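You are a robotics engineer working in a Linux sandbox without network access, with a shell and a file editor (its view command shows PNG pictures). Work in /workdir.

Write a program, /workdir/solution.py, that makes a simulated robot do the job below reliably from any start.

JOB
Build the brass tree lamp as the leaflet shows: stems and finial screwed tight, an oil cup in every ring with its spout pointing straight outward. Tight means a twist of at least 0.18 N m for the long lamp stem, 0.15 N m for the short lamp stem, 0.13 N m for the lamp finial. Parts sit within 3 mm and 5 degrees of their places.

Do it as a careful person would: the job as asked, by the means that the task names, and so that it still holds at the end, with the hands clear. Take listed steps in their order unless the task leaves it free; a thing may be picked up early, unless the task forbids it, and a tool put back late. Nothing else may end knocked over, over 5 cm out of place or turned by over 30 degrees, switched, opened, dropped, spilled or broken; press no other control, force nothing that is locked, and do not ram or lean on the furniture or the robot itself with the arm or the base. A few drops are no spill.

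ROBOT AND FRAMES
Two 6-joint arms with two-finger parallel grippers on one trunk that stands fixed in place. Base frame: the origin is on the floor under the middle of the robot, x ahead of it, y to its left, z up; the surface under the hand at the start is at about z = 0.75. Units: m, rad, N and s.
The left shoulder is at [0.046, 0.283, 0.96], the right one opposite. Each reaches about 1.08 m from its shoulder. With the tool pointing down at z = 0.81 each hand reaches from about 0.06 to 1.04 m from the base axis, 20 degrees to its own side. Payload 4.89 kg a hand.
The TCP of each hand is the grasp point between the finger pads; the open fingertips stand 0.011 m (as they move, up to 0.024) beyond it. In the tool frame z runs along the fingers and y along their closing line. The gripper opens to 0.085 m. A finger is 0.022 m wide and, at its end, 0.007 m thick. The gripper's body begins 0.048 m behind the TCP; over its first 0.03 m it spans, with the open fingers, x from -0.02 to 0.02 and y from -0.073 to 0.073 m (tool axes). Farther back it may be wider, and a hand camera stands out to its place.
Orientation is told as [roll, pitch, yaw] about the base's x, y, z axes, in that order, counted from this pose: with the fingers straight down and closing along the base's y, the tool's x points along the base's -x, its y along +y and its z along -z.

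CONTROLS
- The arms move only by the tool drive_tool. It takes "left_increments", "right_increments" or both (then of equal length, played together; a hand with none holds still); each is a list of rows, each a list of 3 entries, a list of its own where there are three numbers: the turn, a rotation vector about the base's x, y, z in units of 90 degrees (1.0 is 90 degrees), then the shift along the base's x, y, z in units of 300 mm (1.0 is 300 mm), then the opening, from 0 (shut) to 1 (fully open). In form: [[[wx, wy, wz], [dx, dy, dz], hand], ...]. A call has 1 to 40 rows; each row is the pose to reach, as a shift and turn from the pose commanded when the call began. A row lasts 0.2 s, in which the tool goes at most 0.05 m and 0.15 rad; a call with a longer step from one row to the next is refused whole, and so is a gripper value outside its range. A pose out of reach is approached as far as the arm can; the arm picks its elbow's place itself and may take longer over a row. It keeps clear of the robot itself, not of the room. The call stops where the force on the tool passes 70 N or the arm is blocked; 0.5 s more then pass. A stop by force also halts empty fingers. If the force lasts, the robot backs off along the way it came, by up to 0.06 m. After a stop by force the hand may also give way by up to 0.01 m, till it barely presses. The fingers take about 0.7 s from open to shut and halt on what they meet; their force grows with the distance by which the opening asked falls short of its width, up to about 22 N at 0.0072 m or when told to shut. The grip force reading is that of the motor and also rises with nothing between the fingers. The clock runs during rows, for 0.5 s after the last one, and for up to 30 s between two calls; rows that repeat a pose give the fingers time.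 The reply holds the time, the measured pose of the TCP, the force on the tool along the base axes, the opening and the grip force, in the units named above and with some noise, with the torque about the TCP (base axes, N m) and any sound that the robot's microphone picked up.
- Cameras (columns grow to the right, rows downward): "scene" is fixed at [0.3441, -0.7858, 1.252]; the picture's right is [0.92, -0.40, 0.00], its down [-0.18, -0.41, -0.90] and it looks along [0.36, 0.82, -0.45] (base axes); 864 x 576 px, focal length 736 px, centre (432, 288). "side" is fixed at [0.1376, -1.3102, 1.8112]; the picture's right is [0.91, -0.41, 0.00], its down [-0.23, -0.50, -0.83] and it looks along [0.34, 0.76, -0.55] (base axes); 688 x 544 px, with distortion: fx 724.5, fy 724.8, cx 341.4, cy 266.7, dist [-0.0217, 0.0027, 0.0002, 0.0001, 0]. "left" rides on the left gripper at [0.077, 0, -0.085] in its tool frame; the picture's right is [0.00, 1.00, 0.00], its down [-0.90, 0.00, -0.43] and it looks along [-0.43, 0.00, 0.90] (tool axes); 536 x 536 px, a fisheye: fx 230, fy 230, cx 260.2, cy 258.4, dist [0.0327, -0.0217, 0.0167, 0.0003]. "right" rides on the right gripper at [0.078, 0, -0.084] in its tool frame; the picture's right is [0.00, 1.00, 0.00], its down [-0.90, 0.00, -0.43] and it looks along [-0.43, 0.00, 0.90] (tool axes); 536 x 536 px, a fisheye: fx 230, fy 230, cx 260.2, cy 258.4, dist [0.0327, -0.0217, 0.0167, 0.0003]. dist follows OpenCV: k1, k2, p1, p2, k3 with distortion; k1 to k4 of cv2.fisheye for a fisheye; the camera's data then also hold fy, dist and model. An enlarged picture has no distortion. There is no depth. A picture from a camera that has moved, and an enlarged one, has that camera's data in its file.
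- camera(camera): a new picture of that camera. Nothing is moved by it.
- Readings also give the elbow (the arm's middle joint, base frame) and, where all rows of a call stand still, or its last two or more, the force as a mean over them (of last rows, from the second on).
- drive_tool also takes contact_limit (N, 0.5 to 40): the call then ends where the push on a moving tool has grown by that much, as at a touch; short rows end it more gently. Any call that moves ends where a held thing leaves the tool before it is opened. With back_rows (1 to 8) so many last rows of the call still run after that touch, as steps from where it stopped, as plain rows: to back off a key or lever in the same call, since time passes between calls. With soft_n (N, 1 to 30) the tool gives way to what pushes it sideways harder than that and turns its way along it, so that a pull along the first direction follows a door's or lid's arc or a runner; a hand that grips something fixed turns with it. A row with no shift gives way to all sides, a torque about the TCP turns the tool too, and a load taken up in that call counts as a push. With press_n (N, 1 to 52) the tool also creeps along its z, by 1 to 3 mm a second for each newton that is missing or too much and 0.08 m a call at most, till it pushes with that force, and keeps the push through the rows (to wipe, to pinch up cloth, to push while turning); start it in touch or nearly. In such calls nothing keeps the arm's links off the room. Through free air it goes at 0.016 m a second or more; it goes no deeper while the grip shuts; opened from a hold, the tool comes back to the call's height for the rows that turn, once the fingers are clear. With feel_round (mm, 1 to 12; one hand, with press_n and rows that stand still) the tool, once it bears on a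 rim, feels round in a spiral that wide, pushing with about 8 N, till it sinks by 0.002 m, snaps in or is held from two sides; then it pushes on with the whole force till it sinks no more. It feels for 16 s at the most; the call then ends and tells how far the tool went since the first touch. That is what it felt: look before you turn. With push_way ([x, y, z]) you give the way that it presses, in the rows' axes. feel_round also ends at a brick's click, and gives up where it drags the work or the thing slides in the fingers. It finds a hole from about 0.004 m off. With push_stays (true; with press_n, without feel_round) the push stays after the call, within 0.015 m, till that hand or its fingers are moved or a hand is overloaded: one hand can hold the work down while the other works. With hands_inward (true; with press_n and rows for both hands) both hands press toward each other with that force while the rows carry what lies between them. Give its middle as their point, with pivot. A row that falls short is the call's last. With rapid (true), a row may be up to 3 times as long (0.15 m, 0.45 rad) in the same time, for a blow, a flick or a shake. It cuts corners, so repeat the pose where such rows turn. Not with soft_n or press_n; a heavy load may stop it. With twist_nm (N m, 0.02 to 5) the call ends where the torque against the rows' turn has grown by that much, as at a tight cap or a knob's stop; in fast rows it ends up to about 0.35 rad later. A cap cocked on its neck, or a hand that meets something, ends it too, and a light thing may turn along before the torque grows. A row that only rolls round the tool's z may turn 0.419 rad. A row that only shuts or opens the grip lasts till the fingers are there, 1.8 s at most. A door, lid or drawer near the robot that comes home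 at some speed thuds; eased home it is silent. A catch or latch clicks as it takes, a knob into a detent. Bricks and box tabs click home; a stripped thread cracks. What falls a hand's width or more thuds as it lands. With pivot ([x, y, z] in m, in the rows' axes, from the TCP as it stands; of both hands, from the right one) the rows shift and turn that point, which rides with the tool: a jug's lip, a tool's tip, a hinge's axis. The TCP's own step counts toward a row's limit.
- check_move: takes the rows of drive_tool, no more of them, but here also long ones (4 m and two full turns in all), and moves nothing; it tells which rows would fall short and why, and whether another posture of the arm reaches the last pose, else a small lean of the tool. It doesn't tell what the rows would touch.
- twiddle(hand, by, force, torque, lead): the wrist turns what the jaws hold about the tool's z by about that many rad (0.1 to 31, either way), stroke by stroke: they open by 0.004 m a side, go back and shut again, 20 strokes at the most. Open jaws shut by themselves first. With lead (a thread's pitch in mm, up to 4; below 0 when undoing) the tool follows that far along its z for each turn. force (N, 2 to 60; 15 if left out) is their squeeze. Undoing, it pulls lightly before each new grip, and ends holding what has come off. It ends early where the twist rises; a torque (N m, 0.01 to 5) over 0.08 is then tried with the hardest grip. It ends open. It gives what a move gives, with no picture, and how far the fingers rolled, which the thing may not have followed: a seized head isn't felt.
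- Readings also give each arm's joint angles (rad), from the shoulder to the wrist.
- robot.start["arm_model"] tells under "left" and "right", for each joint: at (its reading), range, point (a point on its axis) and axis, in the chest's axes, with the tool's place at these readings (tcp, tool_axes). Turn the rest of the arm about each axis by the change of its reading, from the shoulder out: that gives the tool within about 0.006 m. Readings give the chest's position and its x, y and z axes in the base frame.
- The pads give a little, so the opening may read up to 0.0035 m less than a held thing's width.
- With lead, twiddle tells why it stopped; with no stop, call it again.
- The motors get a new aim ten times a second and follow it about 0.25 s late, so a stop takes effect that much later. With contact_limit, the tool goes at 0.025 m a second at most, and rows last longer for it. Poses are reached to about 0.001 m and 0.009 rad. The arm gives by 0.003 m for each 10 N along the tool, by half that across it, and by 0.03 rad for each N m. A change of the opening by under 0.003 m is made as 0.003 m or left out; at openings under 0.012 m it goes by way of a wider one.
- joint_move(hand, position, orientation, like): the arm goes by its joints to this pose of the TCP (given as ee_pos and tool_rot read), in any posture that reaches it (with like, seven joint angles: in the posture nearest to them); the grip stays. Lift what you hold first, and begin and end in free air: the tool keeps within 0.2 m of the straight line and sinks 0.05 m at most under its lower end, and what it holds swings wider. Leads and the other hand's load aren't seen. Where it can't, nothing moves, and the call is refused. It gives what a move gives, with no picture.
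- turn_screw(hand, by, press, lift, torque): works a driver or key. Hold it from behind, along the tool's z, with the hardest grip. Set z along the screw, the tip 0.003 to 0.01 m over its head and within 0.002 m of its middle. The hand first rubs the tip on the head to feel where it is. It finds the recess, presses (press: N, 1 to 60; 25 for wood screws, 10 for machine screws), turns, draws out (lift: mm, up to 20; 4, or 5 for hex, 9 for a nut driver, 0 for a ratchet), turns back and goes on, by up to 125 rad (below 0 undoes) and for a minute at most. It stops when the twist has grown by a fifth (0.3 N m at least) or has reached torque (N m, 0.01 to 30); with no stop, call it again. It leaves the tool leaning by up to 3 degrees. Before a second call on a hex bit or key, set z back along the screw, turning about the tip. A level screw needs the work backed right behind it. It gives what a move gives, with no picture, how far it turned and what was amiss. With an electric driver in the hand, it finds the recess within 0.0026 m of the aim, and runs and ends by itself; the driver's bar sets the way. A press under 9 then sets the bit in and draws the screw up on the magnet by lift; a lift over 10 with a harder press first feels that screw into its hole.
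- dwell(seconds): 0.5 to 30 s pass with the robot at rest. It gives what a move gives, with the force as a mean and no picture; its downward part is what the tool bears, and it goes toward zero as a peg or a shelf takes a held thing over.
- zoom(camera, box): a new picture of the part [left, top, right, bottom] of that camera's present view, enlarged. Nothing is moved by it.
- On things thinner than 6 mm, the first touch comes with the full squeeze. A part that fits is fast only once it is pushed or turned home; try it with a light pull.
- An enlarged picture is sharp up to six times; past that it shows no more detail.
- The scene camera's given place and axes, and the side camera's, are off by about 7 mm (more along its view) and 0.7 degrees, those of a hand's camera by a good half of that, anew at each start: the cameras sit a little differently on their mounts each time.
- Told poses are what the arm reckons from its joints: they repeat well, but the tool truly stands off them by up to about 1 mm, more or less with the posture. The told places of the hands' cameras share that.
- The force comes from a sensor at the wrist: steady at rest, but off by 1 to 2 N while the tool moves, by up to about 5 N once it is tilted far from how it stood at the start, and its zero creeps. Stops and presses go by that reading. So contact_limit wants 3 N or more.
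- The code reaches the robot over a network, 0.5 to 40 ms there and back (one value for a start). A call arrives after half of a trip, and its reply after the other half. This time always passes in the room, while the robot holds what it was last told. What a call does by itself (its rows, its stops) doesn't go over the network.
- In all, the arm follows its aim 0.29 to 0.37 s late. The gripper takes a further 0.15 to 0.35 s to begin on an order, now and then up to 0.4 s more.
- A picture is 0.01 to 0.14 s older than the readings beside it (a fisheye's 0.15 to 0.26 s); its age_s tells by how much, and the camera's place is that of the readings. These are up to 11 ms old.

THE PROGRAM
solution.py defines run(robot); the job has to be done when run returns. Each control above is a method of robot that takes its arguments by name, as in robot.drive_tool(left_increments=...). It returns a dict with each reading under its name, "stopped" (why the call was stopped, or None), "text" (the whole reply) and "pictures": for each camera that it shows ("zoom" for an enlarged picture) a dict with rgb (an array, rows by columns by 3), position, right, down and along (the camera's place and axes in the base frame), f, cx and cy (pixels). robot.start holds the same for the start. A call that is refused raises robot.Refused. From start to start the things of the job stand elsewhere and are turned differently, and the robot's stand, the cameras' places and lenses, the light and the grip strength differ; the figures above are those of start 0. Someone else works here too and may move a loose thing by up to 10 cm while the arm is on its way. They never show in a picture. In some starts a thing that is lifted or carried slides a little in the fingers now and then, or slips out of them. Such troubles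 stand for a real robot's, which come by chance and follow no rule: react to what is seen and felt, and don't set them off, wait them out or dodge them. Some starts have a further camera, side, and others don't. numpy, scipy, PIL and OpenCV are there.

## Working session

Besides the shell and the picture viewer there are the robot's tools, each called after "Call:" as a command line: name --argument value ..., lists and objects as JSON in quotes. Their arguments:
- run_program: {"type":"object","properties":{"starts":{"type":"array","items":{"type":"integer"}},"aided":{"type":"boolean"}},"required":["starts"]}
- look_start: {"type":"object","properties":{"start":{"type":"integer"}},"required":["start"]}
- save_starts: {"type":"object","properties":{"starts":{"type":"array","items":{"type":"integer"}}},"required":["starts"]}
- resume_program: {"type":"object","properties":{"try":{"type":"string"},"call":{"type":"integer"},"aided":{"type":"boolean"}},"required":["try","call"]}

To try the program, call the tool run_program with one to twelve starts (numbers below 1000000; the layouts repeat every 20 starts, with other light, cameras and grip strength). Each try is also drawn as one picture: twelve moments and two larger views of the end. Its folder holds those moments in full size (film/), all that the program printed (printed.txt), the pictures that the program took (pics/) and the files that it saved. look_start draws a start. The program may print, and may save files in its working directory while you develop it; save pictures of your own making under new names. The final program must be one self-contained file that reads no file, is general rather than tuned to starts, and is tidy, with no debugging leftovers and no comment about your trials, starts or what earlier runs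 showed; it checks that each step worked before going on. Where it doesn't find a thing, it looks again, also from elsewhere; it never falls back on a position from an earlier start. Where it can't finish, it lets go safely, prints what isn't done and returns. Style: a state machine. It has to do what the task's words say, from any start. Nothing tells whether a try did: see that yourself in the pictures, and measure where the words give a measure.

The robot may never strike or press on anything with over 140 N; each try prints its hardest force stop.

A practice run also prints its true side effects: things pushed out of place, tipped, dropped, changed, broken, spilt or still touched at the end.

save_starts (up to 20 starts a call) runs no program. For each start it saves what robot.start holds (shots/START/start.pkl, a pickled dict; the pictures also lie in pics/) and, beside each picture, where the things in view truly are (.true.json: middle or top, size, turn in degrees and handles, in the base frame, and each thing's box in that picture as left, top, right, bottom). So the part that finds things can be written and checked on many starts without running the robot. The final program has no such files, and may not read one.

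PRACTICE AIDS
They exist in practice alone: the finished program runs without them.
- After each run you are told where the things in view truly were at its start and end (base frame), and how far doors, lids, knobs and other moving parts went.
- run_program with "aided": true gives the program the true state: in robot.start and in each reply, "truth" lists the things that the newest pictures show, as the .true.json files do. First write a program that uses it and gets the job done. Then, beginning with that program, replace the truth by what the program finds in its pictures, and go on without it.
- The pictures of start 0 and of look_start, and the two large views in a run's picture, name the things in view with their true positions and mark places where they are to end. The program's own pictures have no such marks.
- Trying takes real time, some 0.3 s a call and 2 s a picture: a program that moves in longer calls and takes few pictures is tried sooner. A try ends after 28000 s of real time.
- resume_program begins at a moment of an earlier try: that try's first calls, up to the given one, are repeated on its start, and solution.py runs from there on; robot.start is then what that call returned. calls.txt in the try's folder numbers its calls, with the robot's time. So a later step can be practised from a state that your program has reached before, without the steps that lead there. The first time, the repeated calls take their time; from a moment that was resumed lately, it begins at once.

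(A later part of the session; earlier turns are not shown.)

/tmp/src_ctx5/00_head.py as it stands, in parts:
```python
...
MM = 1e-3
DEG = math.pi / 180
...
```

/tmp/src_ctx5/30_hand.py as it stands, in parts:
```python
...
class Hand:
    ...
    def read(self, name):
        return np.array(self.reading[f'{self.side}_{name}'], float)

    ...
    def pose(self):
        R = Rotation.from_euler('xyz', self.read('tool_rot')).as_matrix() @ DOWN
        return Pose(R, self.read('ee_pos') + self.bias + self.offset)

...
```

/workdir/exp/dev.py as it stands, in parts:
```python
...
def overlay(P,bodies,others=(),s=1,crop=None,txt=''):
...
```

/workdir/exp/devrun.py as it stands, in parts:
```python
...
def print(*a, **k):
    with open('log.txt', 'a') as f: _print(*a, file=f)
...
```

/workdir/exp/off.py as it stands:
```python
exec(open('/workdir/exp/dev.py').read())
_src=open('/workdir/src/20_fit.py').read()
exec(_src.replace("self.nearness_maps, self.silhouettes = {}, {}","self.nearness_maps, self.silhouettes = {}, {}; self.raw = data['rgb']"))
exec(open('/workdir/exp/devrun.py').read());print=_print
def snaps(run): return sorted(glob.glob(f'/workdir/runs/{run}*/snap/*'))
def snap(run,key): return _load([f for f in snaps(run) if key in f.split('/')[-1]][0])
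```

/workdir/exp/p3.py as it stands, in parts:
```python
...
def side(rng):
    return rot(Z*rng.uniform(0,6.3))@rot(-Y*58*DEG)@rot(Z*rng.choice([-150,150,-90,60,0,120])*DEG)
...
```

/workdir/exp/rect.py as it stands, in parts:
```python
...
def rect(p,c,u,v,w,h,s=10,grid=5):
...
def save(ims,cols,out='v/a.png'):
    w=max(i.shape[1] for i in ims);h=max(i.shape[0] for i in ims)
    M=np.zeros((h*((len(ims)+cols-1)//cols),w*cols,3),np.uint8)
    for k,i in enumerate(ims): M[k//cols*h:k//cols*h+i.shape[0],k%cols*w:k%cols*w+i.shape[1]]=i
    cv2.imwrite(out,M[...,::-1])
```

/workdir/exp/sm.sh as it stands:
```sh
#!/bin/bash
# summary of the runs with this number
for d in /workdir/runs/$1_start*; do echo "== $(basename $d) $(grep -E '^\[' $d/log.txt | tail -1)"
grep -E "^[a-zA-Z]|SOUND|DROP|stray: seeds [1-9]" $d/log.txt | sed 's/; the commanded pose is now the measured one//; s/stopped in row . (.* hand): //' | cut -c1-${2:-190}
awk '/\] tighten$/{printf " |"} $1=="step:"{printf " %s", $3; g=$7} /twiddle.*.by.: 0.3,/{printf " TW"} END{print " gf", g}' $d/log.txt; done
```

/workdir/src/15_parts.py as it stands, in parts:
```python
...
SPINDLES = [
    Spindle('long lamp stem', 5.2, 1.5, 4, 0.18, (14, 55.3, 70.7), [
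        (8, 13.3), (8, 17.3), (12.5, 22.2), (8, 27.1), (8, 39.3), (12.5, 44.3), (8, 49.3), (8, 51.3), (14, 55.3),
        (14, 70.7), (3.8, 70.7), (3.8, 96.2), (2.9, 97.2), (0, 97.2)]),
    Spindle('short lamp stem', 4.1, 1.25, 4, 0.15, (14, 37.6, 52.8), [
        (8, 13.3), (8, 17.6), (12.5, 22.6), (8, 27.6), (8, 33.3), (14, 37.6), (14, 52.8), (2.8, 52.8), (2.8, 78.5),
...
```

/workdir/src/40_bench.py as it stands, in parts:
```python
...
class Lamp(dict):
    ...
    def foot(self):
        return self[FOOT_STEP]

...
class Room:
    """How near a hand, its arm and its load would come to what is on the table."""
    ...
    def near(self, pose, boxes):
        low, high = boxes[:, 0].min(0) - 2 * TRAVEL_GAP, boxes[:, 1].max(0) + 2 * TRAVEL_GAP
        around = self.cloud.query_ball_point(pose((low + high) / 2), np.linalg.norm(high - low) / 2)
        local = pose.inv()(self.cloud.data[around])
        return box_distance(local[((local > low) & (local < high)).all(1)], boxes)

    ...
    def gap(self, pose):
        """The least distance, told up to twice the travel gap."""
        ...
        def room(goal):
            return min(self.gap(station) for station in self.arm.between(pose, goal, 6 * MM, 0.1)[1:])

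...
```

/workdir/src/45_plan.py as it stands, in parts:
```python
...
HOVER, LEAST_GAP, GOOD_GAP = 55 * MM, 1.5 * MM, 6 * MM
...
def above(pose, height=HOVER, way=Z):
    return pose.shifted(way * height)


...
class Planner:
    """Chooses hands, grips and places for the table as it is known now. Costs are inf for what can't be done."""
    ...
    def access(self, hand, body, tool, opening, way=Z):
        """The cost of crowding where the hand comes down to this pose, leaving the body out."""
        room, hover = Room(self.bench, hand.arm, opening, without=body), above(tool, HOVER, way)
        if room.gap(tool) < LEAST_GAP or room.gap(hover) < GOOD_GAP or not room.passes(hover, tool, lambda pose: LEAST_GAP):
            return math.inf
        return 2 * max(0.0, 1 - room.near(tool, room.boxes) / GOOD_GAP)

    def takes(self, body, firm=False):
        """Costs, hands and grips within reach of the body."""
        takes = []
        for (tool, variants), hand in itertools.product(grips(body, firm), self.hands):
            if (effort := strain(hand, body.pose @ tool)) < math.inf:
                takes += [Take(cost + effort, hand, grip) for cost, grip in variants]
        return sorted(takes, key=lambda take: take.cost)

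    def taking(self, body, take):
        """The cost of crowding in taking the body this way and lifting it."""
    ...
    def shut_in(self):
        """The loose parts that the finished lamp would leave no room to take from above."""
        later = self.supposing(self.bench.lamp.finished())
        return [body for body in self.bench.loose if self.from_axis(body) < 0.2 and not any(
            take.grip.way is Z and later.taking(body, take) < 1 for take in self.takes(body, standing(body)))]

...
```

Call:
run_program --starts '[2010,2031,2052,2073,2094,2115,2136,2157,2178,2199,2214,2226]' --aided true

```text
start 2010: the simulator could not run this start; take another

start 2031: the simulator could not run this start; take another

start 2052: the simulator could not run this start; take another

start 2073: the program ran to its end; ended at 429 s after 119 calls; force stops 0; side effects: none; picture: runs/028_start2073/film.png
truly, at the start (base frame, m): lamp foot middle [0.72, 0.035, 0.81], turned -165.0 degrees; oil cup middle [0.575, -0.109, 0.772], turned -90.0 degrees; oil cup middle [0.575, -0.184, 0.772], turned -90.0 degrees; oil cup middle [0.575, -0.259, 0.772], turned -90.0 degrees; large lamp tier middle [0.65, 0.355, 0.767], turned 0.0 degrees; oil cup middle [0.649, -0.109, 0.772], turned -90.0 degrees; oil cup middle [0.649, -0.184, 0.772], turned -90.0 degrees; medium lamp tier middle [0.81, 0.215, 0.767], turned -70.0 degrees; oil cup middle [0.575, -0.334, 0.772], turned -90.0 degrees; oil cup middle [0.649, -0.259, 0.772], turned -90.0 degrees; oil cup middle [0.649, -0.334, 0.772], turned -90.0 degrees; oil cup middle [0.723, -0.109, 0.772], turned -90.0 degrees; small lamp tier middle [0.841, 0.398, 0.767], turned -75.0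 degrees; oil cup middle [0.723, -0.184, 0.772], turned -90.0 degrees; oil cup middle [0.723, -0.259, 0.772], turned -90.0 degrees; oil cup middle [0.723, -0.334, 0.772], turned -90.0 degrees
truly, at the end (base frame, m): lamp foot middle [0.72, 0.035, 0.81], turned -165.0 degrees; oil cup middle [0.575, -0.109, 0.772], turned -90.0 degrees; oil cup middle [0.575, -0.184, 0.772], turned -90.0 degrees; oil cup middle [0.575, -0.259, 0.772], turned -90.0 degrees; large lamp tier middle [0.721, 0.035, 0.842], turned -30.0 degrees; oil cup middle [0.649, -0.109, 0.772], turned -90.0 degrees; oil cup middle [0.649, -0.184, 0.772], turned -90.0 degrees; medium lamp tier middle [0.81, 0.215, 0.767], turned -70.0 degrees; oil cup middle [0.575, -0.334, 0.772], turned -90.0 degrees; oil cup middle [0.649, -0.259, 0.772], turned -90.0 degrees; oil cup middle [0.649, -0.334, 0.772], turned -90.0 degrees; oil cup middle [0.723, -0.109, 0.772], turned -90.0 degrees; small lamp tier middle [0.841, 0.398, 0.767], turned -75.0 degrees; oil cup middle [0.723, -0.184, 0.772], turned -90.0 degrees; oil cup middle [0.723, -0.259, 0.772], turned -90.0 degrees; oil cup middle [0.723, -0.334, 0.772], turned -90.0 degrees

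start 2094: the program ran to its end; ended at 2228 s after 657 calls; force stops 0; side effects: none; picture: runs/028_start2094/film.png
truly, at the start (base frame, m): lamp foot middle [0.67, 0.0, 0.81], turned -90.0 degrees; oil cup middle [0.575, -0.159, 0.772], turned -90.0 degrees; oil cup middle [0.575, -0.234, 0.772], turned -90.0 degrees; oil cup middle [0.575, -0.309, 0.772], turned -90.0 degrees; large lamp tier middle [0.65, 0.305, 0.767], turned 0.0 degrees; oil cup middle [0.649, -0.159, 0.772], turned -90.0 degrees; oil cup middle [0.649, -0.234, 0.772], turned -90.0 degrees; medium lamp tier middle [0.81, 0.165, 0.767], turned -70.0 degrees; oil cup middle [0.575, -0.384, 0.772], turned -90.0 degrees; oil cup middle [0.649, -0.309, 0.772], turned -90.0 degrees; oil cup middle [0.649, -0.384, 0.772], turned -90.0 degrees; oil cup middle [0.723, -0.159, 0.772], turned -90.0 degrees; small lamp tier middle [0.841, 0.348, 0.767], turned -75.0 degrees; oil cup middle [0.723, -0.234, 0.772], turned -90.0 degrees; oil cup middle [0.723, -0.309, 0.772], turned -90.0 degrees; oil cup middle [0.723, -0.384, 0.772], turned -90.0 degrees
truly, at the end (base frame, m): lamp foot middle [0.67, 0.0, 0.81], turned -90.0 degrees; oil cup middle [0.625, 0.081, 0.85], turned 120.0 degrees; oil cup middle [0.716, -0.08, 0.85], turned -60.0 degrees; oil cup middle [0.622, -0.049, 0.936], turned -135.0 degrees; large lamp tier middle [0.671, 0.0, 0.842], turned -30.0 degrees; oil cup middle [0.762, -0.001, 0.85], turned 0.0 degrees; oil cup middle [0.578, 0.0, 0.85], turned 179.0 degrees; medium lamp tier middle [0.671, 0.0, 0.928], turned -90.0 degrees; oil cup middle [0.646, 0.044, 1.004], turned 119.0 degrees; oil cup middle [0.719, 0.049, 0.936], turned 44.0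 degrees; oil cup middle [0.719, -0.049, 0.936], turned -46.0 degrees; oil cup middle [0.717, 0.079, 0.85], turned 60.0 degrees; small lamp tier middle [0.682, 0.0, 0.996], turned -90.0 degrees; oil cup middle [0.624, -0.08, 0.85], turned -120.0 degrees; oil cup middle [0.623, 0.048, 0.936], turned 134.0 degrees; oil cup middle [0.721, -0.001, 1.004], turned -1.0 degrees

start 2115: the program did not end by itself; ended at 133 s after 55 calls; force stops 0; side effects: none; picture: runs/028_start2115/film.png
truly, at the start (base frame, m): lamp foot middle [0.67, 0.05, 0.81], turned -90.0 degrees; oil cup middle [0.575, -0.109, 0.772], turned -90.0 degrees; oil cup middle [0.575, -0.184, 0.772], turned -90.0 degrees; oil cup middle [0.575, -0.259, 0.772], turned -90.0 degrees; large lamp tier middle [0.65, 0.355, 0.767], turned 0.0 degrees; oil cup middle [0.649, -0.109, 0.772], turned -90.0 degrees; oil cup middle [0.649, -0.184, 0.772], turned -90.0 degrees; medium lamp tier middle [0.81, 0.215, 0.767], turned -70.0 degrees; oil cup middle [0.575, -0.334, 0.772], turned -90.0 degrees; oil cup middle [0.649, -0.259, 0.772], turned -90.0 degrees; oil cup middle [0.649, -0.334, 0.772], turned -90.0 degrees; oil cup middle [0.723, -0.109, 0.772], turned -90.0 degrees; small lamp tier middle [0.841, 0.398, 0.767], turned -75.0 degrees; oil cup middle [0.723, -0.184, 0.772], turned -90.0 degrees; oil cup middle [0.723, -0.259, 0.772], turned -90.0 degrees; oil cup middle [0.723, -0.334, 0.772], turned -90.0 degrees
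truly, at the end (base frame, m): lamp foot middle [0.67, 0.05, 0.81], turned -90.0 degrees; oil cup middle [0.575, -0.109, 0.772], turned -90.0 degrees; oil cup middle [0.575, -0.184, 0.772], turned -90.0 degrees; oil cup middle [0.575, -0.259, 0.772], turned -90.0 degrees; large lamp tier middle [0.65, 0.355, 0.767], turned 0.0 degrees; oil cup middle [0.649, -0.109, 0.772], turned -90.0 degrees; oil cup middle [0.649, -0.184, 0.772], turned -90.0 degrees; medium lamp tier middle [0.81, 0.215, 0.767], turned -70.0 degrees; oil cup middle [0.575, -0.334, 0.772], turned -90.0 degrees; oil cup middle [0.649, -0.259, 0.772], turned -90.0 degrees; oil cup middle [0.649, -0.334, 0.772], turned -90.0 degrees; oil cup middle [0.723, -0.109, 0.772], turned -90.0 degrees; small lamp tier middle [0.841, 0.398, 0.767], turned -75.0 degrees; oil cup middle [0.723, -0.184, 0.772], turned -90.0 degrees; oil cup middle [0.723, -0.259, 0.772], turned -90.0 degrees; oil cup middle [0.723, -0.334, 0.772], turned -90.0 degrees

start 2136: the program ran to its end; ended at 2141 s after 564 calls; force stops 0; side effects: none; picture: runs/028_start2136/film.png
truly, at the start (base frame, m): lamp foot middle [0.62, 0.1, 0.81], turned -90.0 degrees; oil cup middle [0.525, -0.059, 0.772], turned -90.0 degrees; oil cup middle [0.525, -0.134, 0.772], turned -90.0 degrees; oil cup middle [0.525, -0.209, 0.772], turned -90.0 degrees; large lamp tier middle [0.6, 0.405, 0.767], turned 0.0 degrees; oil cup middle [0.599, -0.059, 0.772], turned -90.0 degrees; oil cup middle [0.599, -0.134, 0.772], turned -90.0 degrees; medium lamp tier middle [0.76, 0.265, 0.767], turned -70.0 degrees; oil cup middle [0.525, -0.284, 0.772], turned -90.0 degrees; oil cup middle [0.599, -0.209, 0.772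], turned -90.0 degrees; oil cup middle [0.599, -0.284, 0.772], turned -90.0 degrees; oil cup middle [0.673, -0.059, 0.772], turned -90.0 degrees; small lamp tier middle [0.791, 0.448, 0.767], turned -75.0 degrees; oil cup middle [0.673, -0.134, 0.772], turned -90.0 degrees; oil cup middle [0.673, -0.209, 0.772], turned -90.0 degrees; oil cup middle [0.673, -0.284, 0.772], turned -90.0 degrees
truly, at the end (base frame, m): lamp foot middle [0.62, 0.1, 0.81], turned -90.0 degrees; oil cup middle [0.574, 0.179, 0.85], turned 121.0 degrees; oil cup middle [0.666, 0.02, 0.85], turned -59.0 degrees; oil cup middle [0.573, 0.051, 0.936], turned -135.0 degrees; large lamp tier middle [0.62, 0.099, 0.842], turned -30.0 degrees; oil cup middle [0.711, 0.099, 0.85], turned 0.0 degrees; oil cup middle [0.527, 0.099, 0.85], turned -180.0 degrees; medium lamp tier middle [0.621, 0.1, 0.928], turned -90.0 degrees; oil cup middle [0.595, 0.144, 1.004], turned 120.0 degrees; oil cup middle [0.669, 0.149, 0.936], turned 45.0 degrees; oil cup middle [0.669, 0.052, 0.936], turned -44.0 degrees; oil cup middle [0.666, 0.178, 0.85], turned 60.0 degrees; small lamp tier middle [0.632, 0.1, 0.996], turned -90.0 degrees; oil cup middle [0.574, 0.02, 0.85], turned -120.0 degrees; oil cup middle [0.572, 0.148, 0.936], turned 135.0 degrees; oil cup middle [0.671, 0.101, 1.004], turned 1.0 degrees

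start 2157: the program ran to its end; ended at 1928 s after 504 calls; force stops 0; side effects: none; picture: runs/028_start2157/film.png
truly, at the start (base frame, m): lamp foot middle [0.62, 0.0, 0.81], turned -90.0 degrees; oil cup middle [0.525, -0.159, 0.772], turned -90.0 degrees; oil cup middle [0.525, -0.234, 0.772], turned -90.0 degrees; oil cup middle [0.525, -0.309, 0.772], turned -90.0 degrees; large lamp tier middle [0.6, 0.305, 0.767], turned 0.0 degrees; oil cup middle [0.599, -0.159, 0.772], turned -90.0 degrees; oil cup middle [0.599, -0.234, 0.772], turned -90.0 degrees; medium lamp tier middle [0.76, 0.165, 0.767], turned -70.0 degrees; oil cup middle [0.525, -0.384, 0.772], turned -90.0 degrees; oil cup middle [0.599, -0.309, 0.772], turned -90.0 degrees; oil cup middle [0.599, -0.384, 0.772], turned -90.0 degrees; oil cup middle [0.673, -0.159, 0.772], turned -90.0 degrees; small lamp tier middle [0.791, 0.348, 0.767], turned -75.0 degrees; oil cup middle [0.673, -0.234, 0.772], turned -90.0 degrees; oil cup middle [0.673, -0.309, 0.772], turned -90.0 degrees; oil cup middle [0.673, -0.384, 0.772], turned -90.0 degrees
truly, at the end (base frame, m): lamp foot middle [0.62, 0.0, 0.81], turned -90.0 degrees; oil cup middle [0.575, 0.08, 0.85], turned 120.0 degrees; oil cup middle [0.666, -0.08, 0.85], turned -60.0 degrees; oil cup middle [0.573, -0.048, 0.936], turned -135.0 degrees; large lamp tier middle [0.62, -0.001, 0.842], turned -30.0 degrees; oil cup middle [0.712, -0.001, 0.85], turned 0.0 degrees; oil cup middle [0.528, 0.0, 0.85], turned 179.0 degrees; medium lamp tier middle [0.621, 0.0, 0.928], turned -90.0 degrees; oil cup middle [0.595, 0.043, 1.004], turned 121.0 degrees; oil cup middle [0.669, 0.048, 0.936], turned 45.0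 degrees; oil cup middle [0.67, -0.049, 0.936], turned -45.0 degrees; oil cup middle [0.667, 0.079, 0.85], turned 59.0 degrees; small lamp tier middle [0.632, 0.0, 0.996], turned -89.0 degrees; oil cup middle [0.574, -0.08, 0.85], turned -120.0 degrees; oil cup middle [0.572, 0.048, 0.936], turned 135.0 degrees; oil cup middle [0.671, 0.0, 1.004], turned 1.0 degrees

start 2178: the simulator could not run this start; take another

start 2199: the simulator could not run this start; take another

start 2214: the program ran to its end; ended at 1972 s after 537 calls; force stops 0; side effects: none; picture: runs/028_start2214/film.png
truly, at the start (base frame, m): lamp foot middle [0.67, 0.0, 0.81], turned -90.0 degrees; oil cup middle [0.575, -0.159, 0.772], turned -90.0 degrees; oil cup middle [0.575, -0.234, 0.772], turned -90.0 degrees; oil cup middle [0.575, -0.309, 0.772], turned -90.0 degrees; large lamp tier middle [0.65, 0.305, 0.767], turned 0.0 degrees; oil cup middle [0.649, -0.159, 0.772], turned -90.0 degrees; oil cup middle [0.649, -0.234, 0.772], turned -90.0 degrees; medium lamp tier middle [0.81, 0.165, 0.767], turned -70.0 degrees; oil cup middle [0.575, -0.384, 0.772], turned -90.0 degrees; oil cup middle [0.649, -0.309, 0.772], turned -90.0 degrees; oil cup middle [0.649, -0.384, 0.772], turned -90.0 degrees; oil cup middle [0.723, -0.159, 0.772], turned -90.0 degrees; small lamp tier middle [0.841, 0.348, 0.767], turned -75.0 degrees; oil cup middle [0.723, -0.234, 0.772], turned -90.0 degrees; oil cup middle [0.723, -0.309, 0.772], turned -90.0 degrees; oil cup middle [0.723, -0.384, 0.772], turned -90.0 degrees
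truly, at the end (base frame, m): lamp foot middle [0.67, 0.0, 0.81], turned -90.0 degrees; oil cup middle [0.624, 0.079, 0.85], turned 120.0 degrees; oil cup middle [0.715, -0.08, 0.85], turned -60.0 degrees; oil cup middle [0.621, -0.049, 0.936], turned -135.0 degrees; large lamp tier middle [0.67, -0.001, 0.842], turned -30.0 degrees; oil cup middle [0.762, -0.001, 0.85], turned 0.0 degrees; oil cup middle [0.578, -0.001, 0.85], turned 180.0 degrees; medium lamp tier middle [0.67, -0.001, 0.928], turned -90.0 degrees; oil cup middle [0.645, 0.044, 1.004], turned 119.0 degrees; oil cup middle [0.718, 0.047, 0.936], turned 44.0 degrees; oil cup middle [0.721, -0.001, 1.004], turned 0.0 degrees; oil cup middle [0.716, 0.079, 0.85], turned 60.0 degrees; small lamp tier middle [0.682, 0.0, 0.996], turned -90.0 degrees; oil cup middle [0.624, -0.08, 0.85], turned -120.0 degrees; oil cup middle [0.622, 0.048, 0.936], turned 135.0 degrees; oil cup middle [0.718, -0.049, 0.936], turned -46.0 degrees

start 2226: the program ran to its end; ended at 1821 s after 508 calls; force stops 0; side effects: none; picture: runs/028_start2226/film.png
truly, at the start (base frame, m): lamp foot middle [0.67, 0.05, 0.81], turned -90.0 degrees; oil cup middle [0.575, -0.109, 0.772], turned -90.0 degrees; oil cup middle [0.575, -0.184, 0.772], turned -90.0 degrees; oil cup middle [0.575, -0.259, 0.772], turned -90.0 degrees; large lamp tier middle [0.65, 0.355, 0.767], turned 0.0 degrees; oil cup middle [0.649, -0.109, 0.772], turned -90.0 degrees; oil cup middle [0.649, -0.184, 0.772], turned -90.0 degrees; medium lamp tier middle [0.81, 0.215, 0.767], turned -70.0 degrees; oil cup middle [0.575, -0.334, 0.772], turned -90.0 degrees; oil cup middle [0.649, -0.259, 0.772], turned -90.0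 degrees; oil cup middle [0.649, -0.334, 0.772], turned -90.0 degrees; oil cup middle [0.723, -0.109, 0.772], turned -90.0 degrees; small lamp tier middle [0.841, 0.398, 0.767], turned -75.0 degrees; oil cup middle [0.723, -0.184, 0.772], turned -90.0 degrees; oil cup middle [0.723, -0.259, 0.772], turned -90.0 degrees; oil cup middle [0.723, -0.334, 0.772], turned -90.0 degrees
truly, at the end (base frame, m): lamp foot middle [0.67, 0.05, 0.81], turned -90.0 degrees; oil cup middle [0.624, 0.129, 0.85], turned 120.0 degrees; oil cup middle [0.718, -0.028, 0.85], turned -59.0 degrees; oil cup middle [0.623, 0.002, 0.936], turned -135.0 degrees; large lamp tier middle [0.671, 0.05, 0.842], turned -29.0 degrees; oil cup middle [0.762, 0.051, 0.85], turned 1.0 degrees; oil cup middle [0.578, 0.049, 0.85], turned -179.0 degrees; medium lamp tier middle [0.671, 0.05, 0.928], turned -90.0 degrees; oil cup middle [0.646, 0.094, 1.004], turned 119.0 degrees; oil cup middle [0.719, 0.098, 0.936], turned 45.0 degrees; oil cup middle [0.72, 0.001, 0.936], turned -46.0 degrees; oil cup middle [0.717, 0.13, 0.85], turned 61.0 degrees; small lamp tier middle [0.683, 0.05, 0.996], turned -91.0 degrees; oil cup middle [0.627, -0.031, 0.85], turned -119.0 degrees; oil cup middle [0.623, 0.098, 0.936], turned 134.0 degrees; oil cup middle [0.721, 0.05, 1.004], turned -1.0 degrees
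```

```bash
cd /workdir; ls -d runs/028*; for s in 2073 2115; do echo "=== $s"; ls runs/028_start$s; echo "-- printed"; cat runs/028_start$s/printed.txt | tail -30 | cut -c1-250; echo "-- log"; tail -45 runs/028_start$s/log.txt | cut -c1-260; echo "-- calls"; tail -4 runs/028_start$s/calls.txt; done; free -m; ps aux --sort=-%cpu | head -5 | cut -c1-200
```

```text
runs/028_start2010
runs/028_start2031
runs/028_start2052
runs/028_start2073
runs/028_start2094
runs/028_start2115
runs/028_start2136
runs/028_start2157
runs/028_start2178
runs/028_start2199
runs/028_start2214
runs/028_start2226
=== 2073
calls.txt
film
film.png
log.txt
pics
printed.txt
snap
solution.py
-- printed
-- log
[57 t=176 cpu=96] approach r long lamp stem [0.864 0.012 0.774] -> [0.548 0.148 0.774] tilt 90->90 lean 47 w 28
    close: shift [-0.85 -0.56  0.  ] turn -0.1 agr 0.88 like 0.88
[60 t=218 cpu=97] grasp
      felt False off goal [ 0.19 -0.17  0.34]
    #63 r 9 rows {} -> stopped in row 6 (right hand): the held thing left the tool F[-0.7  0.4  1.4] T[-0.21 -0.1  -0.05] op 0.0
grasp: the right hand was stopped: stopped in row 6 (right hand): the held thing left the tool; the commanded pose is now the measured one
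[63 t=228 cpu=97] recover
      wait: Tz -0.010 op 0.0 yaw -2.489
[65 t=232 cpu=97] choose
[65 t=232 cpu=97] search
    close: shift [ 2.07 -0.77  0.  ] turn 18.0 agr 0.67 like 0.83
    close: shift [-0.49  0.07  0.  ] turn -0.7 agr 0.68 like 0.81
    plan: [('long lamp stem', [0.865, 0.023, 0.774], 90)]
[77 t=266 cpu=100] choose
[77 t=266 cpu=109] approach l large lamp tier [0.652 0.355 0.768] -> large lamp tier tilt 0->0 lean 0 w 30
    close: shift [-0.11  0.2   0.  ] turn 0.0 agr 0.80 like 0.91
[79 t=283 cpu=109] grasp
      felt False off goal [ 0.09 -0.26 -0.12]
[82 t=293 cpu=109] carry
[83 t=298 cpu=109] aim
    held: shift [ 0.41  0.01 -0.56] turn [-0.1  0.1 -0.1] agr 0.70->0.79 like 0.93
    lamp: shift [ 0.28 -0.12 -0.21] yaws [] agr [0.86]
[84 t=298 cpu=110] lower
    #86 l 32 rows {'contact_limit': 4.0} -> stopped in row 32 (left hand): touch F[ 0.8  1.  -3.7] T[-0.17  0.09  0.  ] op 30.4
      felt True off goal [ 0.13 -0.07  2.4 ]
[86 t=308 cpu=111] release
[88 t=313 cpu=111] check
    lamp: shift [0.23 0.39 0.71] yaws [0.1] agr [0.88 0.82]
[89 t=313 cpu=111] choose
    plan: [('long lamp stem', [0.865, 0.023, 0.774], 90)]
choose: no way was found to bring the long lamp stem
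[97 t=344 cpu=123] recover
[97 t=344 cpu=123] choose
    plan: [('long lamp stem', [0.865, 0.023, 0.774], 90)]
choose: no way was found to bring the long lamp stem
[106 t=385 cpu=136] recover
[106 t=385 cpu=136] choose
    plan: [('long lamp stem', [0.865, 0.023, 0.774], 90)]
choose: no way was found to bring the long lamp stem
[115 t=422 cpu=148] recover
[115 t=422 cpu=148] choose
[115 t=422 cpu=148] finish
Not done: the long lamp stem is not in its place; the oil cup 1 of the large lamp tier is not in its place; the oil cup 2 of the large lamp tier is not in its place; the oil cup 3 of the large lamp tier is not in its place; the oil cup 4 of the large lamp tier
JUDGE [('lamp f', -165.0, 0, 0.81), ('large ', -30.0, 0, 0.842), ('medium', -70.0, 0, 0.767), ('small ', -75.0, 0, 0.767)]
JUDGE cups 12 6:143/30/0 6:188/30/0 6:249/30/0 6:161/30/0 6:315/30/0 6:229/30/0 6:300/30/0 6:231/-30/0 6:302/-30/0 4:93/25/0 4:87/25/0 4:160/25/0
-- calls
116 428.5 s drive_tool
117 428.7 s camera
118 429.0 s camera
119 429.2 s camera
=== 2115
calls.txt
film
film.png
log.txt
pics
printed.txt
snap
solution.py
-- printed
-- log
[0 t=0 cpu=1] look_round
[6 t=15 cpu=3] survey
-- calls
52 127.6 s drive_tool
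53 127.6 s zoom
54 133.3 s drive_tool
55 133.3 s zoom
               total        used        free      shared  buff/cache   available
Mem:            3984         335        3679          13         188        3649
Swap:              0           0           0
USER       PID %CPU %MEM    VSZ   RSS TTY      STAT START   TIME COMMAND
root         1  0.4  0.3  66556 14124 ?        S<Ll 04:34   3:15 /process_api --firecracker-init --addr 0.0.0.0:2024 --max-ws-buffer-size 32768 --block-local-connections --log-vsock-port 5002 --contro
root        51  0.4  0.0      0     0 ?        S    04:34   2:54 [kswapd0]
root      9203  0.4  0.0      0     0 ?        I    15:10   0:12 [kdamond.0]
```

```bash
cd /workdir && exp/sm.sh 028 170 2>&1 | cut -c1-260
```

```text
== 028_start2010 [6 t=16 cpu=3] survey
 gf 
== 028_start2031 [6 t=16 cpu=3] survey
 gf 
== 028_start2052 [6 t=15 cpu=3] survey
 gf 
== 028_start2073 [115 t=422 cpu=148] finish
grasp: the right hand was stopped: the held thing left the tool
choose: no way was found to bring the long lamp stem
choose: no way was found to bring the long lamp stem
choose: no way was found to bring the long lamp stem
Not done: the long lamp stem is not in its place; the oil cup 1 of the large lamp tier is not in its place; the oil cup 2 of the large lamp tier is not in its place; the 
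JUDGE [('lamp f', -165.0, 0, 0.81), ('large ', -30.0, 0, 0.842), ('medium', -70.0, 0, 0.767), ('small ', -75.0, 0, 0.767)]
JUDGE cups 12 6:143/30/0 6:188/30/0 6:249/30/0 6:161/30/0 6:315/30/0 6:229/30/0 6:300/30/0 6:231/-30/0 6:302/-30/0 4:93/25/0 4:87/25/0 4:160/25/0
 gf 
== 028_start2094 [653 t=2192 cpu=271] finish
The lamp is built.
JUDGE [('lamp f', -90.0, 0, 0.81), ('large ', -30.0, 0, 0.842), ('medium', -90.0, 0, 0.928), ('small ', -90.0, 0, 0.996)]
JUDGE cups 12 6:2/0/0 6:0/0/0 6:1/0/0 6:0/-1/0 6:1/0/0 6:0/0/0 4:1/0/0 4:1/-1/0 4:1/-1/0 4:1/-1/0 3:1/-1/0 3:1/-1/0
 | TW | TW | TW gf 
== 028_start2115 [6 t=15 cpu=3] survey
 gf 
== 028_start2136 [560 t=2105 cpu=318] finish
aim: the lamp does not look as it should
The lamp is built.
JUDGE [('lamp f', -90.0, 0, 0.81), ('large ', -30.0, 0, 0.842), ('medium', -90.0, 0, 0.928), ('small ', -90.0, 0, 0.996)]
JUDGE cups 12 6:1/1/0 6:0/1/0 6:2/0/0 6:1/0/0 6:2/0/0 6:0/0/0 4:1/0/0 4:1/0/0 4:1/1/0 4:0/0/0 3:0/0/0 3:1/1/0
 | TW 0.23 0.18 0.13 0.11 0.35 | TW | TW gf 22
== 028_start2157 [500 t=1893 cpu=241] finish
grasp: the fingers did not close on the oil cup
approach: the oil cup is not where it was
The lamp is built.
JUDGE [('lamp f', -90.0, 0, 0.81), ('large ', -30.0, 0, 0.842), ('medium', -90.0, 0, 0.928), ('small ', -89.0, 0, 0.996)]
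JUDGE cups 12 6:1/0/0 6:0/0/0 6:1/0/0 6:0/-1/0 6:1/-1/0 6:0/0/0 4:1/0/0 4:1/0/0 4:2/0/0 4:0/0/0 3:1/0/0 3:1/0/0
 | TW | TW | TW gf 
== 028_start2178 [6 t=15 cpu=3] survey
 gf 
== 028_start2199 [6 t=16 cpu=3] survey
 gf 
== 028_start2214 [533 t=1954 cpu=254] finish
The lamp is built.
JUDGE [('lamp f', -90.0, 0, 0.81), ('large ', -30.0, 0, 0.842), ('medium', -90.0, 0, 0.928), ('small ', -90.0, 0, 0.996)]
JUDGE cups 12 6:1/0/0 6:1/0/0 6:1/0/0 6:1/0/0 6:1/0/0 6:0/0/0 4:1/0/0 4:1/-1/0 4:0/0/0 4:1/-1/0 3:0/-1/0 3:1/0/0
 | TW | TW | TW gf 
== 028_start2226 [504 t=1785 cpu=222] finish
The lamp is built.
JUDGE [('lamp f', -90.0, 0, 0.81), ('large ', -29.0, 0, 0.842), ('medium', -90.0, 0, 0.928), ('small ', -91.0, 0, 0.996)]
JUDGE cups 12 6:1/-1/0 6:1/0/0 6:1/0/0 6:1/0/0 6:2/0/0 6:2/0/0 4:1/0/0 4:1/0/0 4:2/-1/0 4:1/-1/0 3:0/0/0 3:1/0/0
 | TW 0.17 0.13 0.05 0.19 0.33 | TW 0.21 0.17 0.12 0.10 0.12 0.26 | TW 0.16 0.22 gf 20
```

View /workdir/runs/028_start2073/film.png

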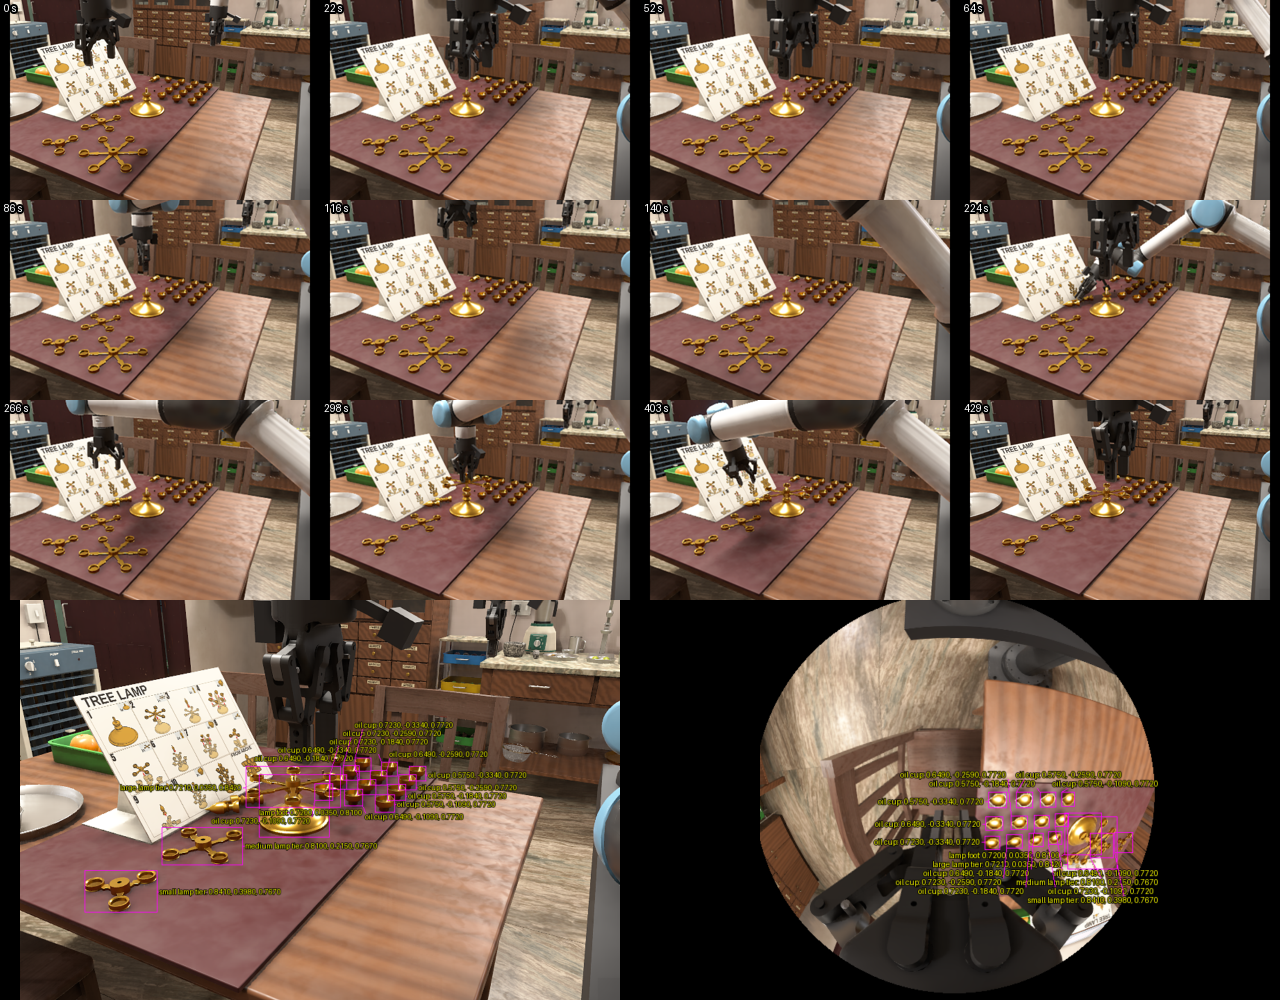

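```bash
cd /workdir && cat > exp/p5.py <<'E'
exec(open('/workdir/exp/off.py').read())
for key in ('0057_choose.pkl','0077_choose.pkl','0089_choose.pkl'):
    job,name,n=snap('028_start2073',key);b=job.bench
    t=[x for x in b.loose if x.shape is SPINDLES[0]][0]
    print(key,'stem base',t.pose.p,'axis',t.pose.axis,'grip pt',t.pose(Z*t.shape.hold.height),'foot',b.lamp.foot.pose.p,'leaflet',b.leaflet.pose.p,'%.1f'%(b.leaflet.pose.yaw/DEG))
    P=Planner(b,job.hands);T=P.takes(t);c=collections.Counter();best=[]
    for k in T:
        tool=t.pose@k.grip.tool;room=Room(b,k.hand.arm,k.grip.opening,without=t);g=room.gap(tool)
        a=g>LEAST_GAP and P.access(k.hand,t,tool,k.grip.opening,k.grip.way)<9e9
        c[(bool(g>LEAST_GAP),bool(a),bool(a and P.taking(t,k)<9e9))]+=1;best.append((g/MM,room.near(tool,room.boxes)/MM,room.gap(above(tool,HOVER,k.grip.way))/MM,k.hand.side[0],tool.axis,tool.R[:,1],k.grip.opening/MM,k.grip.way is Z))
    print(len(T),c)
    for x in sorted(best,key=lambda x:-x[0])[:8]: print('  gap %.1f near %.1f hover %.1f'%x[:3],*x[3:])
    print([x.shape.name for x in P.shut_in()])
P=snap('028_start2073','0065_search.pics');rect.save([overlay(p,[t]) for p in P[:4]],2)
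E
python3 exp/p5.py
```

```text
0057_choose.pkl stem base [ 0.834 -0.026  0.774] axis [0.614 0.789 0.   ] grip pt [0.873 0.023 0.774] foot [0.721 0.036 0.76 ] leaflet [0.902 0.043 0.76 ] -0.0
400 Counter({(False, False, False): 376, (True, True, True): 24})
  gap 3.0 near 3.0 hover 30.0 r [ 0.363  0.723 -0.588] [ 0.762 -0.593 -0.259] 35.0 True
  gap 3.0 near 3.0 hover 30.0 r [ 0.363  0.723 -0.588] [ 0.762 -0.593 -0.259] 35.0 False
  gap 2.8 near 2.8 hover 30.0 r [ 0.29   0.67  -0.683] [ 0.762 -0.593 -0.259] 35.0 True
  gap 2.8 near 2.8 hover 30.0 r [ 0.29   0.67  -0.683] [ 0.762 -0.593 -0.259] 35.0 False
  gap 2.8 near 2.8 hover 30.0 r [ 0.29   0.67  -0.683] [-0.762  0.593  0.259] 35.0 True
  gap 2.8 near 2.8 hover 30.0 r [ 0.29   0.67  -0.683] [-0.762  0.593  0.259] 35.0 False
  gap 2.5 near 2.5 hover 30.0 r [ 0.212  0.607 -0.766] [ 0.762 -0.593 -0.259] 35.0 True
  gap 2.5 near 2.5 hover 30.0 r [ 0.212  0.607 -0.766] [ 0.762 -0.593 -0.259] 35.0 False
['long lamp stem']
0077_choose.pkl stem base [ 0.831 -0.012  0.774] axis [0.688 0.725 0.   ] grip pt [0.875 0.034 0.774] foot [0.721 0.036 0.76 ] leaflet [0.902 0.043 0.76 ] -0.0
398 Counter({(False, False, False): 398})
  gap 0.0 near 0.0 hover 30.0 r [ 0.487  0.513 -0.707] [-0.725  0.688 -0.   ] 42.0 True
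  gap 0.0 near 0.0 hover 30.0 r [ 0.419  0.442 -0.793] [-0.725  0.688 -0.   ] 42.0 True
  gap 0.0 near 0.0 hover 30.0 r [ 0.344  0.363 -0.866] [-0.725  0.688 -0.   ] 42.0 True
  gap 0.0 near 0.0 hover 30.0 r [ 0.263  0.278 -0.924] [-0.725  0.688 -0.   ] 42.0 True
  gap 0.0 near 0.0 hover 30.0 l [ 0.487  0.513 -0.707] [-0.725  0.688 -0.   ] 42.0 True
  gap 0.0 near 0.0 hover 30.0 l [ 0.419  0.442 -0.793] [-0.725  0.688 -0.   ] 42.0 True
  gap 0.0 near 0.0 hover 30.0 r [ 0.178  0.188 -0.966] [-0.725  0.688 -0.   ] 42.0 True
  gap 0.0 near 0.0 hover 30.0 l [ 0.344  0.363 -0.866] [-0.725  0.688 -0.   ] 42.0 True
['lamp finial', 'long lamp stem']
0089_choose.pkl stem base [ 0.831 -0.012  0.774] axis [0.688 0.725 0.   ] grip pt [0.875 0.034 0.774] foot [0.722 0.036 0.761] leaflet [0.902 0.043 0.76 ] -0.0
398 Counter({(False, False, False): 398})
  gap 0.0 near 0.0 hover 0.6 r [ 0.419  0.442 -0.793] [-0.725  0.688 -0.   ] 42.0 True
  gap 0.0 near 0.0 hover 9.4 r [ 0.344  0.363 -0.866] [-0.725  0.688 -0.   ] 42.0 True
  gap 0.0 near 0.0 hover 13.1 r [ 0.263  0.278 -0.924] [-0.725  0.688 -0.   ] 42.0 True
  gap 0.0 near 0.0 hover 0.6 l [ 0.419  0.442 -0.793] [-0.725  0.688 -0.   ] 42.0 True
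  gap 0.0 near 0.0 hover 15.9 r [ 0.178  0.188 -0.966] [-0.725  0.688 -0.   ] 42.0 True
  gap 0.0 near 0.0 hover 9.4 l [ 0.344  0.363 -0.866] [-0.725  0.688 -0.   ] 42.0 True
  gap 0.0 near 0.0 hover 13.1 l [ 0.263  0.278 -0.924] [-0.725  0.688 -0.   ] 42.0 True
  gap 0.0 near 0.0 hover 15.9 l [ 0.178  0.188 -0.966] [-0.725  0.688 -0.   ] 42.0 True
['lamp finial', 'long lamp stem']
```

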